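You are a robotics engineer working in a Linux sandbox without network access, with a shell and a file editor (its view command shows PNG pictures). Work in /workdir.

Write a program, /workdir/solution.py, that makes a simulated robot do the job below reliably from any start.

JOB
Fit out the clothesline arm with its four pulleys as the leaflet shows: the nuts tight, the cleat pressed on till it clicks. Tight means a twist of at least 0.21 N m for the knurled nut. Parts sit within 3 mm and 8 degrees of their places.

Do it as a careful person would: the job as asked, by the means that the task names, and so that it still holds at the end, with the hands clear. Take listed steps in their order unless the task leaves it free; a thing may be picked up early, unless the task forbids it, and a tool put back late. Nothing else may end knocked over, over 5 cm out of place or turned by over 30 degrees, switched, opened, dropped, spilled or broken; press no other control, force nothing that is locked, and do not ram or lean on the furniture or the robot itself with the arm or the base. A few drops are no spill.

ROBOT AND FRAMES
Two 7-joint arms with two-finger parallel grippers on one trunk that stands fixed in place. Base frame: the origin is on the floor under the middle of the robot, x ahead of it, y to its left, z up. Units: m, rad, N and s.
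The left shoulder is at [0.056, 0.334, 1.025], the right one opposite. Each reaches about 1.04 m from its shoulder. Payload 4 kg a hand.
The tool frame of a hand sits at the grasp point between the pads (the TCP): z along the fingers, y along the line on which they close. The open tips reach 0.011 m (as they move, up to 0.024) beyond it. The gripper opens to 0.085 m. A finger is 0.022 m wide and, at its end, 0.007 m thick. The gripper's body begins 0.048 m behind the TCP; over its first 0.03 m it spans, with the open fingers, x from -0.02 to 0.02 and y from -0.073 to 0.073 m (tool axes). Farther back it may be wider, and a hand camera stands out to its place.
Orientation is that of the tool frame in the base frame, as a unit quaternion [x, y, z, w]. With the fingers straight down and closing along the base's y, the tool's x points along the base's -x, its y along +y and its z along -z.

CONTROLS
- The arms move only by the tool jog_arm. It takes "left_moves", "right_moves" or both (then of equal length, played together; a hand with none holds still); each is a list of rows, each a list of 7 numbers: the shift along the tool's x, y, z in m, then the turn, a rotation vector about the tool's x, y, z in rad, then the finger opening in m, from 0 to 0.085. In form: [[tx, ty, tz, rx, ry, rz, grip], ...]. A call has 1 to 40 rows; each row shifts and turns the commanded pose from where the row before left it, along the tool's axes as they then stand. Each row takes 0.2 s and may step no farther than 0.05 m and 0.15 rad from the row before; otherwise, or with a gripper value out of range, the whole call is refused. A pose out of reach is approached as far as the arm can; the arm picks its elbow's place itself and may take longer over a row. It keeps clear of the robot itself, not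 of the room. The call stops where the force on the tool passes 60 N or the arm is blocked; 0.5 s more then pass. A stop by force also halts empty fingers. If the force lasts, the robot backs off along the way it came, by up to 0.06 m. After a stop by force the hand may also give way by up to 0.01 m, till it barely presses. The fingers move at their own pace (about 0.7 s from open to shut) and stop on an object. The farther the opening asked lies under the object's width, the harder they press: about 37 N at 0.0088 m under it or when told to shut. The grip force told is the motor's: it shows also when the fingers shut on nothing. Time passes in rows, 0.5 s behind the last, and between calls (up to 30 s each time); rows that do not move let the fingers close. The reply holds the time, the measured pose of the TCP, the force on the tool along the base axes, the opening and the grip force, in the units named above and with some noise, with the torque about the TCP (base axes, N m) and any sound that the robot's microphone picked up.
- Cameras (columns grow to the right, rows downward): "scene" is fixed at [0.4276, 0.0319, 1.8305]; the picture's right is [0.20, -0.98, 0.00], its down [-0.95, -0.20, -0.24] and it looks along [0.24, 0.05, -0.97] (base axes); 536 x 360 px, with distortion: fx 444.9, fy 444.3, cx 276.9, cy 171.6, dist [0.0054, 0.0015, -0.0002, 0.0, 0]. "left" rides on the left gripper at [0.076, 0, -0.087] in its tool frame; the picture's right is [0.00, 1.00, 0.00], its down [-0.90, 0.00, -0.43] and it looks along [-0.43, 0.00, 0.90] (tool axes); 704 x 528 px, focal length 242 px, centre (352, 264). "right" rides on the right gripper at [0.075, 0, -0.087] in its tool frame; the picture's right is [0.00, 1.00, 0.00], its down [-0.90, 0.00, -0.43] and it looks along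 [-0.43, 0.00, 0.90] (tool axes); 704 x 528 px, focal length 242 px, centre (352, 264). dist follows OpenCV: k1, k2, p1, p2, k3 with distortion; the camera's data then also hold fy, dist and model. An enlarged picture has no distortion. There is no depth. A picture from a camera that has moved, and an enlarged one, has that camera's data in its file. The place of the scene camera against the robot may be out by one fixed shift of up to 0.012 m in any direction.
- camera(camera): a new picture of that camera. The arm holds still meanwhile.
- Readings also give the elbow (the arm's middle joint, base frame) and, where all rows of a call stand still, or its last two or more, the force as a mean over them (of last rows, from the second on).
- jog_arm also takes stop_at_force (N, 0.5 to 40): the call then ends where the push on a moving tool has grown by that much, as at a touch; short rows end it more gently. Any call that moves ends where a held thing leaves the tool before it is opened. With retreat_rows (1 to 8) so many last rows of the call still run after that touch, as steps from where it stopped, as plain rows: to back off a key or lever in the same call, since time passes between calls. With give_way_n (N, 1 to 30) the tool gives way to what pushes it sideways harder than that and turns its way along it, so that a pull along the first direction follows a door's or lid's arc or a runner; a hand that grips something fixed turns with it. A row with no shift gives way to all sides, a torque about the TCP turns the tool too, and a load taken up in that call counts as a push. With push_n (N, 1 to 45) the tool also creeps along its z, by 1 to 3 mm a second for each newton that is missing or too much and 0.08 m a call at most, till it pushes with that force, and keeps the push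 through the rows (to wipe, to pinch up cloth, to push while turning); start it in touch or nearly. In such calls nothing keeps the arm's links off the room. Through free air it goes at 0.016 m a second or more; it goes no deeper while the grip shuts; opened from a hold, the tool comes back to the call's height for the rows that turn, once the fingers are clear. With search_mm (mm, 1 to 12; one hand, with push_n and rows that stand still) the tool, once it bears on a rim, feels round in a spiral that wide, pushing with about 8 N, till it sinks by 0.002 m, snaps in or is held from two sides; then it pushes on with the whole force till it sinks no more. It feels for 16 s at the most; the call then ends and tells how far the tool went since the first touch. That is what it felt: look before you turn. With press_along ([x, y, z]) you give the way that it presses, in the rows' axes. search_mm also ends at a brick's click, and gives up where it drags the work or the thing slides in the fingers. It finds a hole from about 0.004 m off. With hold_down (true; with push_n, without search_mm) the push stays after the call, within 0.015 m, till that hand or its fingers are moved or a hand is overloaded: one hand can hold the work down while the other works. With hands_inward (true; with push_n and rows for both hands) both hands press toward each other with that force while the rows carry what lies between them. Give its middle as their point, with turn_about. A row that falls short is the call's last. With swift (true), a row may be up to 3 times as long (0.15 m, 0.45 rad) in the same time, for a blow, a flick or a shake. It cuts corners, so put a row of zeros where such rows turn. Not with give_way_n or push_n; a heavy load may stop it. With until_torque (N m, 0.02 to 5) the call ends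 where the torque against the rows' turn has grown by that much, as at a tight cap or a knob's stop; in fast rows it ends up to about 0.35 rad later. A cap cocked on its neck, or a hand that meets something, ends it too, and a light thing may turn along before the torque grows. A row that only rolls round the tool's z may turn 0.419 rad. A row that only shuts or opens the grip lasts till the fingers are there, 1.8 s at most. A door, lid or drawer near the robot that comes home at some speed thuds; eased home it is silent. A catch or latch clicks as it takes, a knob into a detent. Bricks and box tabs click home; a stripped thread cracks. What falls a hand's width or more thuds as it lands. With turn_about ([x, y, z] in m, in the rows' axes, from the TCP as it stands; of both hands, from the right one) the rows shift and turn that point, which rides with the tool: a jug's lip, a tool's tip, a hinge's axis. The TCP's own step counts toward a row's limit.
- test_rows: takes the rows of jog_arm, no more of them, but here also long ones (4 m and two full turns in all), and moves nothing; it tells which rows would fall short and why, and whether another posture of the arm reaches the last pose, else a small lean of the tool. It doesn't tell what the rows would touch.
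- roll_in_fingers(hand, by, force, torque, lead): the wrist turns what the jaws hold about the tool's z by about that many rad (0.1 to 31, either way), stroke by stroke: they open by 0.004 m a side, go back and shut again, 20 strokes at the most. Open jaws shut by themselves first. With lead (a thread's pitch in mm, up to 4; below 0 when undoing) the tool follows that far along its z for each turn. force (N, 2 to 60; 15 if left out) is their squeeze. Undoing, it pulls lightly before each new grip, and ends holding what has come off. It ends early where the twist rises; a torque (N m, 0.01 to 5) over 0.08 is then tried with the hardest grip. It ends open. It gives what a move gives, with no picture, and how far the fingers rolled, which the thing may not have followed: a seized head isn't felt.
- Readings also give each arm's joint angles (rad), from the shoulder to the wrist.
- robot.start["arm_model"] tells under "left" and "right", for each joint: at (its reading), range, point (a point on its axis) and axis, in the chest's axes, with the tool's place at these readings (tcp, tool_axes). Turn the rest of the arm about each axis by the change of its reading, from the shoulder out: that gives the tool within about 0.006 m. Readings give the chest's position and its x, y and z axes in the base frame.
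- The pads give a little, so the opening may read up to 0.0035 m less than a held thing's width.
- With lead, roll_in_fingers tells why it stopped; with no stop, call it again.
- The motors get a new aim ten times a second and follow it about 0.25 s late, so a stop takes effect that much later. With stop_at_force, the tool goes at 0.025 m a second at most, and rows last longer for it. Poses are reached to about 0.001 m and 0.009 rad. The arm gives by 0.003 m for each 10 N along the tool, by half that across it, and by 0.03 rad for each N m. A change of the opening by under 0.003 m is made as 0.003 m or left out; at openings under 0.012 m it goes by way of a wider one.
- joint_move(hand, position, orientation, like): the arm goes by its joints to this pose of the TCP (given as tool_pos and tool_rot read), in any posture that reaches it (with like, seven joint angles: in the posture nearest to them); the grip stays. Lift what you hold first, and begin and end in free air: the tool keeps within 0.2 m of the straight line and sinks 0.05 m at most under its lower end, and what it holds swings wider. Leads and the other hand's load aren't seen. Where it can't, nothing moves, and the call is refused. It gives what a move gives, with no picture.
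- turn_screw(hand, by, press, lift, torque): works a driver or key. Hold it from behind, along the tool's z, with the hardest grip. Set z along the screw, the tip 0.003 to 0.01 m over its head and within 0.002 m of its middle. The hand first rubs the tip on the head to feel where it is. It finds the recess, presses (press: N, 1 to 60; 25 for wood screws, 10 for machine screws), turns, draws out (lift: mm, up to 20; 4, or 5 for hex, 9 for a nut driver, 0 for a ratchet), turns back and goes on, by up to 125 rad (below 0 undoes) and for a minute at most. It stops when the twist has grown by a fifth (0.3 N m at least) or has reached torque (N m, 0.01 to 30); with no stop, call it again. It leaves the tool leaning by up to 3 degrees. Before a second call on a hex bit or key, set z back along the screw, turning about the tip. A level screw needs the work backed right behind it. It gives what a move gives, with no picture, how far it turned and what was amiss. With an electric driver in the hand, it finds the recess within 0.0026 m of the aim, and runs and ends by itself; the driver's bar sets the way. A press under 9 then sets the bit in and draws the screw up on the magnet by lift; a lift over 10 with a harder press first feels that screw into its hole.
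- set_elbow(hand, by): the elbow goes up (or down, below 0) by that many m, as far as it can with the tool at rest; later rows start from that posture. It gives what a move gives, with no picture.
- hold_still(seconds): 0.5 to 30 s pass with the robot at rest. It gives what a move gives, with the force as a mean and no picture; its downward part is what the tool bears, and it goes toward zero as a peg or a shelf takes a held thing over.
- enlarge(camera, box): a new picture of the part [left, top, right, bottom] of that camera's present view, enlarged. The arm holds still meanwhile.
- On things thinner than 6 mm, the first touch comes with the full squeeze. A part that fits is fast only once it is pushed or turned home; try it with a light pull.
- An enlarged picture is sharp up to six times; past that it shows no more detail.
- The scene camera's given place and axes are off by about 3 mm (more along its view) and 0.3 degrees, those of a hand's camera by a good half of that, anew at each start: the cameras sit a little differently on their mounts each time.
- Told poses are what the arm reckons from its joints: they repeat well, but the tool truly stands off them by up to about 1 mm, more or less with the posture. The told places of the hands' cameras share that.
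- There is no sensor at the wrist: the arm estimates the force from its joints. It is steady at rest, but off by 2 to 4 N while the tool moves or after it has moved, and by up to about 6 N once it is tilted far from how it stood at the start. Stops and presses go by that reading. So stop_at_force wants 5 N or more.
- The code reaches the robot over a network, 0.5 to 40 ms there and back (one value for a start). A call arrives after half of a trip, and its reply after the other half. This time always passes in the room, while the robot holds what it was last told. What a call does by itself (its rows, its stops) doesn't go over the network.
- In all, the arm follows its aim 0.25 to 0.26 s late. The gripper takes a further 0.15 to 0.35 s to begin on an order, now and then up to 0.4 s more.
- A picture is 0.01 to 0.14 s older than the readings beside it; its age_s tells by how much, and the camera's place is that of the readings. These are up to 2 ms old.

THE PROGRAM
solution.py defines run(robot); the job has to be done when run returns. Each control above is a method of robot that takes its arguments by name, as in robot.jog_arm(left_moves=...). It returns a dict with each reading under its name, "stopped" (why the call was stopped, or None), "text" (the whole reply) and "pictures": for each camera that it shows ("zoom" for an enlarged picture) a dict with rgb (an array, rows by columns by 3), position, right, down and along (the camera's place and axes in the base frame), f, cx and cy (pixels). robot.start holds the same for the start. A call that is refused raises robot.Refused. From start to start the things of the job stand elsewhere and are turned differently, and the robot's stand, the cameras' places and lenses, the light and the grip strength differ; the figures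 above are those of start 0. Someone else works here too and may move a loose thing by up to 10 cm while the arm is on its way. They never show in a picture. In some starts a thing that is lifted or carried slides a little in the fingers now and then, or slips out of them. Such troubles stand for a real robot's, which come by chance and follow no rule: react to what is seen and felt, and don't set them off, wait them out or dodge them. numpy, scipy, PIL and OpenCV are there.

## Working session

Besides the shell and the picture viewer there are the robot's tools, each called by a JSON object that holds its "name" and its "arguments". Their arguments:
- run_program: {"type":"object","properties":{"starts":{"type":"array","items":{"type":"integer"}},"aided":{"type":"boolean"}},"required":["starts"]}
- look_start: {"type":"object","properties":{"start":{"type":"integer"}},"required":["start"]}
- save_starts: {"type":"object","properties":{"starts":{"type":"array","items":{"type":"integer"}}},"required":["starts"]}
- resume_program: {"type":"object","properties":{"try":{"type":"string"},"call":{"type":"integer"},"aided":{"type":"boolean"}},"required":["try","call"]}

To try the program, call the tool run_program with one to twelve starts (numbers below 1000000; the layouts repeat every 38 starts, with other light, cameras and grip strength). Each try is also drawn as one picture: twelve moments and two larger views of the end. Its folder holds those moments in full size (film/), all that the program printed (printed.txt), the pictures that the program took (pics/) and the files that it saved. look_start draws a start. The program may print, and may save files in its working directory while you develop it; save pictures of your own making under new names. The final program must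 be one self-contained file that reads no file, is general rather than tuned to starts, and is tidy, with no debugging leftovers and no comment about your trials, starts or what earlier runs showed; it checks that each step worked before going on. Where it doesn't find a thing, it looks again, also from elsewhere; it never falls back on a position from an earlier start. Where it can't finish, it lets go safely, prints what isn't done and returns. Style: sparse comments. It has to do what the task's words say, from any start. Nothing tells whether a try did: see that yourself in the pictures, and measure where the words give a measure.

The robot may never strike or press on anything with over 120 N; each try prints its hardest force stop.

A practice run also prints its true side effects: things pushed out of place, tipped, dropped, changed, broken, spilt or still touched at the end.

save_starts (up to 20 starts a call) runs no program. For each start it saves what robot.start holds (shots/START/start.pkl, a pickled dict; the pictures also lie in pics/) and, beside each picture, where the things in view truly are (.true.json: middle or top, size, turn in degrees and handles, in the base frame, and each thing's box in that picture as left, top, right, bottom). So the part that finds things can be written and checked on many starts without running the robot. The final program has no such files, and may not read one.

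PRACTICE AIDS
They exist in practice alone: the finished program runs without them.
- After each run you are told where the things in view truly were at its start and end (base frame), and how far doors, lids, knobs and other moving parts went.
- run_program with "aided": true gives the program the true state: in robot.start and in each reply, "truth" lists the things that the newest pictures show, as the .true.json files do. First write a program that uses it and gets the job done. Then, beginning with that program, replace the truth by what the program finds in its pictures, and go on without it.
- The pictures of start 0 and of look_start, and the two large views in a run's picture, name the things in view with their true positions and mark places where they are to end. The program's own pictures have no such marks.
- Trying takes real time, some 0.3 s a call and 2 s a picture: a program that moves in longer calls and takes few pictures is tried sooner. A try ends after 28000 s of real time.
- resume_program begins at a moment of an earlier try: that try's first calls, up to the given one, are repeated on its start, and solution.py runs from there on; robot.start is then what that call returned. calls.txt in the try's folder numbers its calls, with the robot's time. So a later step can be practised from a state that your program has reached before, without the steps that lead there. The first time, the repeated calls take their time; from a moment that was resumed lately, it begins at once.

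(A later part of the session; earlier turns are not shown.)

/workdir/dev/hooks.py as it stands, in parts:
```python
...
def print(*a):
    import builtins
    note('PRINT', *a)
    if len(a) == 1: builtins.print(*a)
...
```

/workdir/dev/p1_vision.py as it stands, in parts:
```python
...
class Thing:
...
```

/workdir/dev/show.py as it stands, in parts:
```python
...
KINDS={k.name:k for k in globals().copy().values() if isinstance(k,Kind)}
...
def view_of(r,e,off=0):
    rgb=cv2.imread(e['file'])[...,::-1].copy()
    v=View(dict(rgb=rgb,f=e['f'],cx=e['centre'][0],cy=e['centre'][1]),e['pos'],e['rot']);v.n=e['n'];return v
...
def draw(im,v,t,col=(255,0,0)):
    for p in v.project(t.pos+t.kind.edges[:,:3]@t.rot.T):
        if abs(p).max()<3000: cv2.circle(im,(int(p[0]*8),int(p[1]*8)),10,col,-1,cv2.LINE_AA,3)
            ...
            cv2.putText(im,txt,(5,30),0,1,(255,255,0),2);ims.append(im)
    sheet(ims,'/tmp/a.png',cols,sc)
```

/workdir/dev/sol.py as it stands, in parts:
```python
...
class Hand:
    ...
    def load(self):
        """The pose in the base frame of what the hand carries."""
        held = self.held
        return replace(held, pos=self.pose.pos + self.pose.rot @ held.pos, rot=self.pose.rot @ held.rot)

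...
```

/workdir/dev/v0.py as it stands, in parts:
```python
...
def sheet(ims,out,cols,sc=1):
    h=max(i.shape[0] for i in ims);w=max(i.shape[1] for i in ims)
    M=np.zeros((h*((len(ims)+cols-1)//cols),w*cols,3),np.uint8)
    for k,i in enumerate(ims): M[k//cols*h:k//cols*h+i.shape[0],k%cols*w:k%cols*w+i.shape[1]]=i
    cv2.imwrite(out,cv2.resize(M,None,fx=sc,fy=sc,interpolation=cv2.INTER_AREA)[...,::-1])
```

```bash
cd /workdir/runs; for d in 029_start{0,2,5,8,12}; do echo == $d; grep -v "    @\|TAKE_STOCK\|  stock" $d/notes.txt | grep -B4 "^TROUBLE.*out of reach" | cut -c1-175 | head -16; done; grep -h "joint angles\|range" ../start0/*.* 2>/dev/null | head -3; python3 - <<'E'
import pickle,glob
s=pickle.load(open(glob.glob('/workdir/shots/*/start.pkl')[0],'rb'))
for j in s['arm_model']['left']['joints'] if 'joints' in s['arm_model']['left'] else s['arm_model']['left']: print(j)
E
```

```text
== 029_start0
  -> cleat [495.  110.  763.5] yaw -3.0 tilt 0.0 s1.00 [ 0.    0.   -0.05]
LAY_OUT [222] left cleat [660.2 -62.  773. ] yaw 0.0 tilt 0.0 s0.41 lean 0.45 cross False take 0.00 put -0.00 cost 8.0 
  #223 jog_ l n9 t436.6 r533 p[629.3 -41.8 868.2] w82.9 F[-2.6 -1.5 -0.8] T[ 0.29 -0.15  0.05] q6 -1.41 q7 -3.06   ['left hand out of reach, approached as far as the arm can: 
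  #224 hold r n0 t437.6 r534 p[ 380.5 -499.5  979.8] w24.1 F[ 0.7 -1.   0.1] T[0.05 0.26 0.03] q6 -1.39 q7 2.81 {'seconds': 0.5}  
TROUBLE lay_out the left hand did not get there: out of reach
--
  -> cleat [498.  110.  763.5] yaw -3.0 tilt 0.0 s1.00 [ 0.    0.   -0.05]
LAY_OUT [235] left cleat [659.9 -68.6 773. ] yaw 0.0 tilt 0.0 s0.45 lean 0.55 cross False take 0.00 put 0.00 cost 7.4 
  #236 jog_ l n9 t464.0 r562 p[634.  -52.5 859.9] w82.9 F[-0.9 -1.7 -0.1] T[0.27 0.06 0.11] q6 -1.27 q7 -3.07   ['left hand out of reach, approached as far as the arm can: row
  #237 hold r n0 t465.0 r563 p[ 380.4 -499.2  980.3] w24.1 F[ 1.1 -0.6  0.7] T[-0.03  0.13 -0.01] q6 -1.39 q7 2.81 {'seconds': 0.5}  
TROUBLE lay_out the left hand did not get there: out of reach
--
  -> cleat [495.  113.  763.5] yaw -3.0 tilt 0.0 s1.00 [ 0.    0.   -0.05]
LAY_OUT [247] left cleat [659.8 -68.8 773. ] yaw 0.0 tilt 0.0 s0.41 lean 0.55 cross False take 0.00 put 0.00 cost 7.4 
  #248 jog_ l n9 t488.9 r589 p[638.6 -55.4 852.2] w82.9 F[-2.  -1.5  1. ] T[0.33 0.12 0.09] q6 -1.28 q7 -3.06   ['left hand out of reach, approached as far as the arm can: row
  #249 hold r n0 t489.9 r590 p[ 381.2 -499.5  980.1] w24.1 F[ 0.6 -0.1 -1.3] T[ 0.08  0.19 -0.1 ] q6 -1.40 q7 2.80 {'seconds': 0.5}  
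== 029_start2
  #138 jog_ r n1 t266.1 r323 p[ 492.3 -104.6  769.1] w13.2 F[-1.2 -0.6  1.1] T[ 0.02 -0.33  0.22] q6 1.25 q7 -0.40   
PUT_DOWN [138]  bush [ 481.4 -112.   760. ] yaw 34.4 tilt 0.0 s0.00 0.6000000000000001
  #139 jog_ r n18 t271.0 r332 p[ 471.8 -117.5  830.2] w13.2 F[ 0.2  0.2 -2.1] T[ 0.05 -0.38  0.17] q6 1.03 q7 -2.17   ['right hand out of reach, approached as far as the arm c
  #140 hold r n0 t272.0 r333 p[ 472.  -117.8  829.9] w13.2 F[-0.1  0.3 -2.3] T[ 0.04 -0.4   0.16] q6 1.03 q7 -2.17 {'seconds': 0.5}  
TROUBLE put_down the right hand did not get there: out of reach
FREE_HANDS [140] 
PUT_DOWN [140]  bush [ 481.4 -112.   761. ] yaw 34.4 tilt 0.0 s0.00 0.6000000000000001
  #141 jog_ r n7 t273.1 r335 p[ 472.6 -118.4  839.4] w13.2 F[ 0.3  0.6 -3.7] T[ 0.03 -0.47  0.12] q6 1.05 q7 -2.08   ['right hand out of reach, approached as far as the arm ca
  #142 hold r n0 t274.1 r337 p[ 472.5 -118.3  839.1] w13.2 F[ 0.3  0.6 -3.7] T[ 0.04 -0.47  0.13] q6 1.05 q7 -2.08 {'seconds': 0.5}  
TROUBLE put_down the right hand did not get there: out of reach
== 029_start5
  #100 jog_ r n1 t179.4 r222 p[491.7 -53.6 768.4] w13.6 F[0.9 0.6 1.3] T[0.12 0.13 0.1 ] q6 1.18 q7 -0.23   
PUT_DOWN [100]  bush [481.4 -60.3 760. ] yaw 34.4 tilt 0.0 s0.00 0.6000000000000002
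  #101 jog_ r n18 t183.9 r231 p[470.6 -67.4 829.7] w13.6 F[-1.6 -0.1 -1.5] T[0.29 0.11 0.18] q6 -1.09 q7 0.21   ['right hand out of reach, approached as far as the arm can: ro
  #102 hold r n0 t184.9 r233 p[470.4 -67.1 829.5] w13.6 F[-1.3  0.7 -1.3] T[0.18 0.23 0.1 ] q6 -1.09 q7 0.21 {'seconds': 0.5}  
TROUBLE put_down the right hand did not get there: out of reach
FREE_HANDS [102] 
PUT_DOWN [102]  bush [481.4 -60.3 761. ] yaw 34.4 tilt 0.0 s0.00 0.6000000000000002
  #103 jog_ r n6 t186.1 r235 p[471.2 -66.5 837.3] w13.6 F[-0.1  0.1 -1.2] T[0.03 0.24 0.09] q6 -1.10 q7 0.36   ['right hand out of reach, approached as far as the arm can: row
  #104 hold r n0 t187.1 r237 p[471.1 -66.6 837.2] w13.6 F[-0.1  0.1 -1. ] T[0.02 0.25 0.08] q6 -1.10 q7 0.36 {'seconds': 0.5}  
TROUBLE put_down the right hand did not get there: out of reach
== 029_start8
  #102 jog_ l n1 t200.8 r243 p[460.3 110.2 761.4] w65.1 F[ 1.5  0.  -1.5] T[0.09 0.3  0.21] q6 1.04 q7 -0.43   
PUT_DOWN [102]  guard [454.6 112.3 769. ] yaw -23.1 tilt 0.0 s0.00 -0.40318530717958656
  #103 jog_ l n18 t204.6 r250 p[450.4 114.7 822.7] w65.1 F[0.1 0.5 0.1] T[-0.04 -0.01 -0.12] q6 -0.71 q7 -0.61   ['left hand out of reach, approached as far as the arm can: ro
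  #104 hold r n0 t205.6 r252 p[ 381.4 -500.3  979.6] w72.0 F[ 0.   0.3 -0.1] T[-0.08  0.15 -0.02] q6 1.09 q7 0.47 {'seconds': 0.5}  
TROUBLE put_down the left hand did not get there: out of reach
FREE_HANDS [104] 
PUT_DOWN [104]  guard [454.6 112.3 764. ] yaw -23.1 tilt 0.0 s0.00 -0.40318530717958656
  #105 jog_ l n8 t207.1 r254 p[450.2 114.4 833. ] w65.1 F[ 0.9  0.8 -1.3] T[-0.24 -0.03 -0.19] q6 -0.65 q7 -0.34   ['left hand out of reach, approached as far as the arm can: 
  #106 hold r n0 t208.1 r255 p[ 381.4 -500.2  979.6] w72.0 F[-0.7  0.8 -0.3] T[-0.17  0.03  0.  ] q6 1.09 q7 0.47 {'seconds': 0.5}  
TROUBLE put_down the left hand did not get there: out of reach
--
FREE_HANDS [114] 
PUT_DOWN [114]  guard [454.6 112.3 764. ] yaw -23.1 tilt 0.0 s0.00 -0.40318530717958656
  #115 jog_ l n12 t235.7 r305 p[448.  214.8 937.3] w0.0 F[ 0.3  0.6 -0.5] T[-0.17 -0.06 -0.08] q6 1.09 q7 1.68   ['left hand out of reach, approached as far as the arm can: ro
  #116 hold r n0 t236.7 r306 p[ 381.1 -498.3  979.5] w72.0 F[ 2.7 -0.9 -1.8] T[0.02 0.4  0.04] q6 1.08 q7 0.46 {'seconds': 0.5}  
TROUBLE put_down the left hand did not get there: out of reach
== 029_start12
  -> nut [ 421.2 -149.9  756. ] yaw 0.0 tilt 0.0 s0.71 [0. 0. 0.]
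TAKE [217] right cleat [ 520.  -330.   767.5] yaw 88.0 tilt 0.0 s0.76 lean 0.00 cross False take 1.54 put 1.54 cost 0.9
  #218 jog_ r n9 t429.6 r518 p[ 467.1 -334.9  845. ] w32.6 F[-1.2  2.1 -0.3] T[-0.23 -0.03  0.04] q6 -2.02 q7 3.06   ['right hand out of reach, approached as far as the arm ca
  #219 hold r n0 t430.6 r519 p[ 467.2 -334.7  845.2] w32.6 F[-1.1  1.9 -0.2] T[-0.2  -0.04  0.05] q6 -2.02 q7 3.06 {'seconds': 0.5}  
TROUBLE take the right hand did not get there: out of reach
--
LAY_OUT [236] right guard [ 593.3 -200.2  769. ] yaw 79.1 tilt 0.0 s0.78 lean 0.05 cross False take 1.38 put 1.38 cost 0.7 
  #237 jog_ l n12 t466.8 r562 p[381.  498.8 980. ] w34.6 F[-1.3 -0.9 -1.8] T[-0.01 -0.1   0.02] q6 -1.66 q7 2.55   
  #238 jog_ r n13 t469.8 r564 p[ 545.9 -265.4  864.3] w73.3 F[-1.1  0.8  0.2] T[ 0.02 -0.18 -0.02] q6 -2.02 q7 3.06   ['right hand out of reach, approached as far as the arm c
  #239 hold r n0 t470.8 r565 p[ 546.  -265.6  864.6] w73.3 F[-1.1  0.8  0.1] T[ 0.03 -0.18 -0.03] q6 -2.02 q7 3.06 {'seconds': 0.5}  
TROUBLE lay_out the right hand did not get there: out of reach
--
LAY_OUT [248] right guard [ 593.3 -199.5  769. ] yaw 75.6 tilt 0.0 s0.78 lean 0.20 cross False take 1.32 put 1.32 cost 1.5 
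  #249 jog_ l n12 t490.3 r587 p[380.1 499.1 979.5] w34.6 F[-0.3 -0.9 -2. ] T[-0.01 -0.04  0.13] q6 -1.64 q7 2.56   
  #250 jog_ r n12 t493.9 r590 p[ 553.  -255.9  859.7] w73.3 F[-0.4  1.3  0.1] T[-0.05 -0.12 -0.09] q6 -1.92 q7 3.06   ['right hand out of reach, approached as far as the arm c
  #251 hold r n0 t494.9 r591 p[ 553.2 -256.   860.1] w73.3 F[-0.4  1.3  0. ] T[-0.04 -0.11 -0.08] q6 -1.92 q7 3.06 {'seconds': 0.5}  
at
range
point
axis
slides
tcp
tool_axes
```

```bash
cd /workdir; python3 - <<'E'
import pickle,glob,numpy as np
np.set_printoptions(precision=3,suppress=True)
s=pickle.load(open(glob.glob('/workdir/shots/*/start.pkl')[0],'rb'))
for k,v in s['arm_model']['left'].items(): print(k,np.array(v).tolist())
E
cd runs; for d in 029_start*; do echo == $d; grep -v "    @" $d/notes.txt | grep -A9 "^TIP_UP" | grep -A3 "^PUT_DOWN" | grep "  #" | grep -v "hold" | head -30| cut -c1-135 | sed 's/F\[.*T\[[^]]*\]//' | awk 'NR%3==1'; done; grep -h -m1 "hand out of reach" 029_start2/notes.txt | cut -c130-500; ls /workdir/dev/*.py | tr '\n' ' '
```

```text
at [-0.01344, 0.23038, -0.51051, 1.51599, 0.11275, 1.42541, 2.63911]
range [[-3.05433, 3.05433], [-2.19911, 2.19911], [-3.05433, 3.05433], [0.03491, 2.53073], [-3.05433, 3.05433], [-2.04204, 2.04204], [-3.05433, 3.05433]]
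point [[0.06, 0.33, -0.1284], [0.0599, 0.3354, 0.0], [0.1079, 0.3424, 0.2048], [0.153, 0.3374, 0.4104], [0.3307, 0.2326, 0.3807], [0.4225, 0.1819, 0.3653], [0.4223, 0.1818, 0.1978]]
axis [[0.0, 0.0, -1.0], [-0.0134, 0.9999, 0.0], [0.2283, 0.0031, 0.9736], [0.464, 0.8788, -0.1116], [0.8671, -0.4763, -0.1457], [0.4814, 0.8765, -0.0002], [-0.0007, 0.0002, -1.0]]
slides [False, False, False, False, False, False, False]
tcp [0.4222, 0.1818, 0.0558]
tool_axes [[-1.0, -0.0001, 0.0007], [-0.0001, 1.0, 0.0002], [-0.0007, 0.0002, -1.0]]
== 029_start0
  #115 jog_ l n18 t224.1 r294 p[526.4  40.6 785.9] w13.3  q6 -1.52 q7 0.15   
  #162 jog_ l n18 t311.2 r391 p[515.5 -51.5 786.4] w27.5  q6 -1.36 q7 -0.04   
  #178 jog_ l n17 t345.7 r429 p[524.1 -46.  784.2] w28.1  q6 -1.39 q7 -0.34   
== 029_start12
  #82 jog_ r n17 t156.3 r195 p[452.5 106.7 782.4] w65.3  q6 -1.38 q7 -0.61   
  #95 jog_ r n18 t188.5 r232 p[445.7  98.7 781.9] w65.3  q6 -1.42 q7 -0.25   
  #149 jog_ l n17 t301.5 r374 p[496.1 -47.6 784.6] w11.2  q6 -1.36 q7 1.32   
  #194 jog_ l n18 t382.4 r467 p[ 425.6 -129.5  785.2] w27.5  q6 -1.41 q7 1.12   
  #207 jog_ l n17 t411.8 r499 p[ 415.6 -143.2  783.4] w27.5  q6 -1.45 q7 1.09   
== 029_start2
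  #139 jog_ r n18 t271.0 r332 p[ 471.8 -117.5  830.2] w13.2  q6 1.03 q7 -2.17   ['right hand out 
== 029_start4
  #79 jog_ l n17 t143.8 r188 p[515.   36.9 782.2] w65.3  q6 -1.55 q7 -0.18   
  #90 jog_ l n18 t164.3 r217 p[503.9  43.7 782.8] w65.3  q6 -1.62 q7 -0.09   
  #765 jog_ r n18 t1526.3 r1924 p[453.4 137.7 781.4] w65.3  q6 -1.27 q7 -0.53   
== 029_start5
  #101 jog_ r n18 t183.9 r231 p[470.6 -67.4 829.7] w13.6  q6 -1.09 q7 0.21   ['right hand out of rea
  #165 jog_ l n14 t305.6 r423 p[477.3  24.6 765.7] w26.9  q6 -1.65 q7 0.68 {'stop_at_force': 6} stop
  #208 jog_ l n14 t387.5 r526 p[513.3  92.2 766.5] w72.1  q6 -1.73 q7 0.32 {'stop_at_force': 6} stop
  #252 jog_ r n14 t479.8 r632 p[562.8  20.6 763.3] w65.3  q6 -1.32 q7 -0.18 {'stop_at_force': 6} sto
  #267 jog_ r n14 t514.5 r673 p[551.1  13.8 763. ] w65.3  q6 -1.37 q7 -0.16 {'stop_at_force': 6} 
== 029_start8
  #103 jog_ l n18 t204.6 r250 p[450.4 114.7 822.7] w65.1  q6 -0.71 q7 -0.61   ['left hand out of rea
  #152 jog_ r n14 t318.6 r421 p[478.2 113.5 763.4] w65.1  q6 -1.31 q7 -0.39 {'stop_at_force': 6} 
  #166 jog_ r n14 t352.8 r471 p[468.1 106.4 762.5] w65.1  q6 1.38 q7 -3.01 {'stop_at_force': 6} s
  #351 jog_ r n17 t718.9 r923 p[485.8  19.5 781.9] w65.5  q6 -1.47 q7 -1.34   
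  #389 jog_ r n18 t812.4 r1025 p[401.9  31.3 822.5] w65.5  q6 -1.61 q7 1.41   ['right hand out of
d out of reach, approached as far as the arm can: row 14 (row 14: joint 4 at its end (1 is at the shoulder); short by 0.002 m and 0.07 rad)']
/workdir/dev/base0.py /workdir/dev/base1.py /workdir/dev/e1.py /workdir/dev/e2.py /workdir/dev/e3.py /workdir/dev/e4.py /workdir/dev/ed.py /workdir/dev/geo.py /workdir/dev/hooks.py /workdir/dev/p1_vision.py /workdir/dev/p2_hand.py /workdir/dev/p3_job.py /workdir/dev/show.py /workdir/dev/sol.py /workdir/dev/st.py /workdir/dev/state.py /workdir/dev/t1.py /workdir/dev/t10.py /workdir/dev/t11.py /workdir/dev/t12.py /workdir/dev/t13.py /workdir/dev/t14.py /workdir/dev/t15.py /workdir/dev/t16.py /workdir/dev/t17.py /workdir/dev/t18.py /workdir/dev/t19.py /workdir/dev/t2.py /workdir/dev/t20.py /workdir/dev/t21.py /workdir/dev/t22.py /workdir/dev/t23.py /workdir/dev/t3.py /workdir/dev/t4.py /workdir/dev/t5.py /workdir/dev/t6.py /workdir/dev/t7.py /workdir/dev/t8.py /workdir/dev/t9.py /workdir/dev/v0.py /workdir/dev/x1.py /workdir/dev/x10.py /workdir/dev/x11.py /workdir/dev/x12.py /workdir/dev/x13.py /workdir/dev/x2.py /workdir/dev/x3.py /workdir/dev/x4.py /workdir/dev/x5.py /workdir/dev/x6.py /workdir/dev/x7.py /workdir/dev/x8.py /workdir/dev/x9.py /workdir/dev/xlib.py 
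```

```bash
cd /workdir/runs; for d in 029_start2 029_start4; do echo == $d; grep -v "    @\|TAKE_STOCK\|  stock" $d/notes.txt | grep -B12 -m2 "^TROUBLE.*bush was not gripped" | cut -c1-150| sed 's/T\[[^]]*\]//' ; done; for d in 029_start0 029_start4 029_start8; do echo == $d; grep -A2 "^INSPECT.*cleat" $d/notes.txt | grep -v "^  #\|^--" | head -3;  grep -B1 "^  -> cleat" $d/notes.txt | grep -v "^  #\|^--" | head -8| cut -c1-120; done
```

```text
== 029_start2
  #95 jog_ l n11 t182.8 r227 p[493.4 107.7 868.8] w19.6 F[ 0.5 -1.3  0.4]  q6 0.64 q7 0.73   
  #97 jog_ l n2 t184.7 r230 p[456.1  47.3 868.5] w19.6 F[-0.2  0.  -0.2]  q6 0.63 q7 0.55   
  shape 1 floor 744 [('y bush', [534, 39, 748], 154.0, 102)]
  -> bush [535.4  38.9 765. ] yaw 34.4 tilt 0.0 s0.65 [0.  0.  0.6]
TIP_UP [98]  bush [535.4  38.9 765. ] yaw 34.4 tilt 0.0 s0.65 0.6000000000000002
  #99 jog_ l n12 t188.6 r234 p[379.8 500.3 978.9] w19.6 F[ 0.5 -0.8 -0.3]  q6 1.15 q7 0.91   
  #100 jog_ r n16 t192.5 r238 p[546.9  46.9 798.3] w30.0 F[0.1 0.1 0.1]  q6 1.64 q7 -0.30   
  #101 jog_ r n6 t194.4 r239 p[546.2  46.6 772.5] w30.0 F[-0.9  0.8  1.5]  q6 1.59 q7 -0.31 {'stop_at_force': 8}  
  #102 jog_ r n1 t195.7 r241 p[546.8  47.6 775.5] w0.0 F[-0.1  0.6  3.4]  q6 1.58 q7 -0.31   
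  #103 hold r n0 t196.7 r243 p[546.8  47.5 775.5] w0.0 F[-0.3  0.4  3.6]  q6 1.58 q7 -0.31 {'seconds': 0.5}  
  #104 jog_ r n1 t197.8 r244 p[546.3  46.2 772.5] w24.0 F[ 0.5 -0.1 -0.1]  q6 1.57 q7 -0.31   
  #105 hold r n0 t198.8 r246 p[546.4  46.3 772.7] w24.0 F[ 0.5 -0.1 -0.2]  q6 1.57 q7 -0.31 {'seconds': 0.5}  
TROUBLE tip_up the bush was not gripped
== 029_start4
  #118 jog_ l n2 t221.6 r294 p[496.7 220.1 917.8] w18.8 F[ 2.  -0.8  0.1]  q6 -1.36 q7 1.95   
  shape 1 floor 740 [('y bush', [546, 238, 748], -66.0, 102)]
  -> bush [547.3 238.3 761. ] yaw 0.0 tilt 0.0 s0.68 [0. 0. 0.]
STAND_UP [119] bush bush [547.3 238.3 761. ] yaw 0.0 tilt 0.0 s0.68
SPARE_SPOT [119] bush
  #120 jog_ l n6 t226.1 r301 p[ 468.4   60.4 1049.9] w18.8 F[ 3.   0.3 -0.5]  q6 -1.54 q7 1.65   
  -> bush [ 480. -109.  759.] yaw -92.5 tilt 0.0 s1.00 [-0.   -0.   -1.61]
LAY_OUT [121] left bush [547.3 238.3 761. ] yaw 0.0 tilt 0.0 s0.68 lean 0.00 cross False take -0.00 put 0.00 cost 3.4 
  #122 jog_ l n10 t228.8 r304 p[547.4 238.9 790.2] w29.6 F[ 3.7  0.6 -1.3]  q6 -1.38 q7 2.03   
  #123 jog_ l n3 t229.9 r305 p[547.2 238.7 778. ] w29.6 F[ 3.1  0.2 -2. ]  q6 -1.36 q7 2.02 {'stop_at_force': 8}  
  #124 jog_ l n1 t231.5 r307 p[548.9 238.5 785.1] w0.0 F[ 2.8  0.8 -1.7]  q6 -1.36 q7 2.02  stopped in row 1 (left hand): the held
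  #125 jog_ l n1 t232.8 r308 p[548.8 238.4 785. ] w24.1 F[ 2.9  0.8 -1.7]  q6 -1.36 q7 2.02   
TROUBLE lay_out the bush was not gripped
--
  shape 1 floor 740 [('y bush', [547, 240, 748], -71.0, 102)]
  -> bush [548.8 239.1 761. ] yaw -5.9 tilt 0.0 s0.63 [ 0.   0.  -0.1]
STAND_UP [142] bush bush [548.8 239.1 761. ] yaw -5.9 tilt 0.0 s0.63
SPARE_SPOT [142] bush
  #143 jog_ l n6 t272.9 r360 p[ 468.6   59.4 1050. ] w24.1 F[ 2.2  1.4 -1.7]  q6 -1.55 q7 1.65   
  -> bush [ 483. -115.  759.] yaw -92.5 tilt 0.0 s1.00 [-0.   -0.   -1.61]
LAY_OUT [144] left bush [548.8 239.1 761. ] yaw -5.9 tilt 0.0 s0.63 lean 0.00 cross False take -0.10 put -0.10 cost 3.3 
  #145 jog_ l n10 t276.4 r364 p[549.5 238.9 792. ] w29.9 F[1.3 0.7 0.3]  q6 -1.40 q7 2.13   
  #146 jog_ l n3 t277.5 r365 p[549.4 239.6 779. ] w29.9 F[ 1.9 -0.3  0.4]  q6 -1.38 q7 2.12 {'stop_at_force': 8}  
  #147 jog_ l n1 t278.8 r366 p[551.6 239.9 784. ] w0.0 F[2.6 1.5 8.3]  q6 -1.39 q7 2.13   
  #148 hold r n0 t279.8 r368 p[ 379.6 -498.6  980.4] w70.5 F[ 1.   1.1 -0.3]  q6 1.09 q7 0.36 {'seconds': 0.5}  
  #149 jog_ l n1 t281.4 r370 p[551.3 239.8 783.9] w24.1 F[ 0.9  0.7 -0.5]  q6 -1.39 q7 2.13   
TROUBLE lay_out the bush was not gripped
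== 029_start0
INSPECT [198] cleat  0.035
INSPECT [215] cleat  0.035
INSPECT [228] cleat  0.035
  shape 1 floor 740 []
  -> cleat [654.7 -67.1 759. ] yaw -2.5 tilt 0.0 s0.43 [ 0.    0.   -0.04]
  -> cleat [498.  110.  763.5] yaw -3.0 tilt 0.0 s1.00 [ 0.    0.   -0.05]
  shape 1 floor 754 []
  -> cleat [660.2 -62.  773. ] yaw 0.0 tilt 0.0 s0.41 [0. 0. 0.]
  -> cleat [495.  110.  763.5] yaw -3.0 tilt 0.0 s1.00 [ 0.    0.   -0.05]
  shape 1 floor 754 []
  -> cleat [659.9 -68.6 773. ] yaw 0.0 tilt 0.0 s0.45 [0. 0. 0.]
== 029_start4
INSPECT [271] cleat  0.035
INSPECT [275] cleat  0.085
INSPECT [279] cleat  0.085
  shape 1 floor 744 []
  -> cleat [580.7 -45.8 763. ] yaw -43.7 tilt 0.0 s0.34 [ 0.    0.   -0.76]
  shape 0 floor 740 []
  -> cleat [577.2 -49.1 763.5] yaw 44.7 tilt 0.0 s0.36 [0.   0.   0.78]
  shape 0 floor 716 []
  -> cleat [ 610. -160.  740.] yaw 0.0 tilt 0.0 s0.00 [0. 0. 0.]
  shape 0 floor 740 []
  -> cleat [579.2 -40.6 763.5] yaw 44.7 tilt 0.0 s0.58 [0.   0.   0.78]
== 029_start8
INSPECT [269] cleat  0.035
INSPECT [276] cleat  0.085
INSPECT [280] cleat  0.085
  shape 1 floor 749 []
  -> cleat [ 568.  -107.4  768. ] yaw 175.3 tilt 0.0 s0.69 [0.   0.   3.06]
  -> cleat [492.   29.  763.5] yaw 5.3 tilt 0.0 s1.00 [0.   0.   0.09]
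  shape 0 floor 716 []
  -> cleat [483.6  10.5 740. ] yaw 0.0 tilt 0.0 s0.00 [0. 0. 0.]
  shape 0 floor 716 [('ed nut', [466, 0, 840], -143.0, 104)]
  -> cleat [450.   0. 740.] yaw 0.0 tilt 0.0 s0.00 [0. 0. 0.]
  shape 1 floor 754 []
```

```bash
cd /workdir/dev; python3 - <<'E'
from show import *
import re
ims=[]
for run,pat,mx in (('029_start2','bush',3),('029_start4','bush',2),('029_start0','cleat',3),('029_start4','cleat',4),('029_start8','cleat',2),('029_start0','guard',6)):
    r,log=load(run);k=0
    for f in log:
        if f['what']=='fit' and isinstance(f['kind'],tuple) and f['kind'][0]==pat and k<mx:
            e=[e for e in log if e['what']=='view' and e['n']==f['n']][0];v=view_of(r,e);im=v.rgb.copy()
            draw(im,v,Thing(KINDS[f['kind']],f['pos'],f['rot']),(0,0,255));cv2.putText(im,f"{run[-2:]} {f['n']} {f['kind'][1]} {f['score']:.2f}",(5,30),0,1,(255,255,0),2);ims.append(im);k+=1
sheet(ims,'/tmp/a.png',5,0.55)
E
```

```text
(no output)
```

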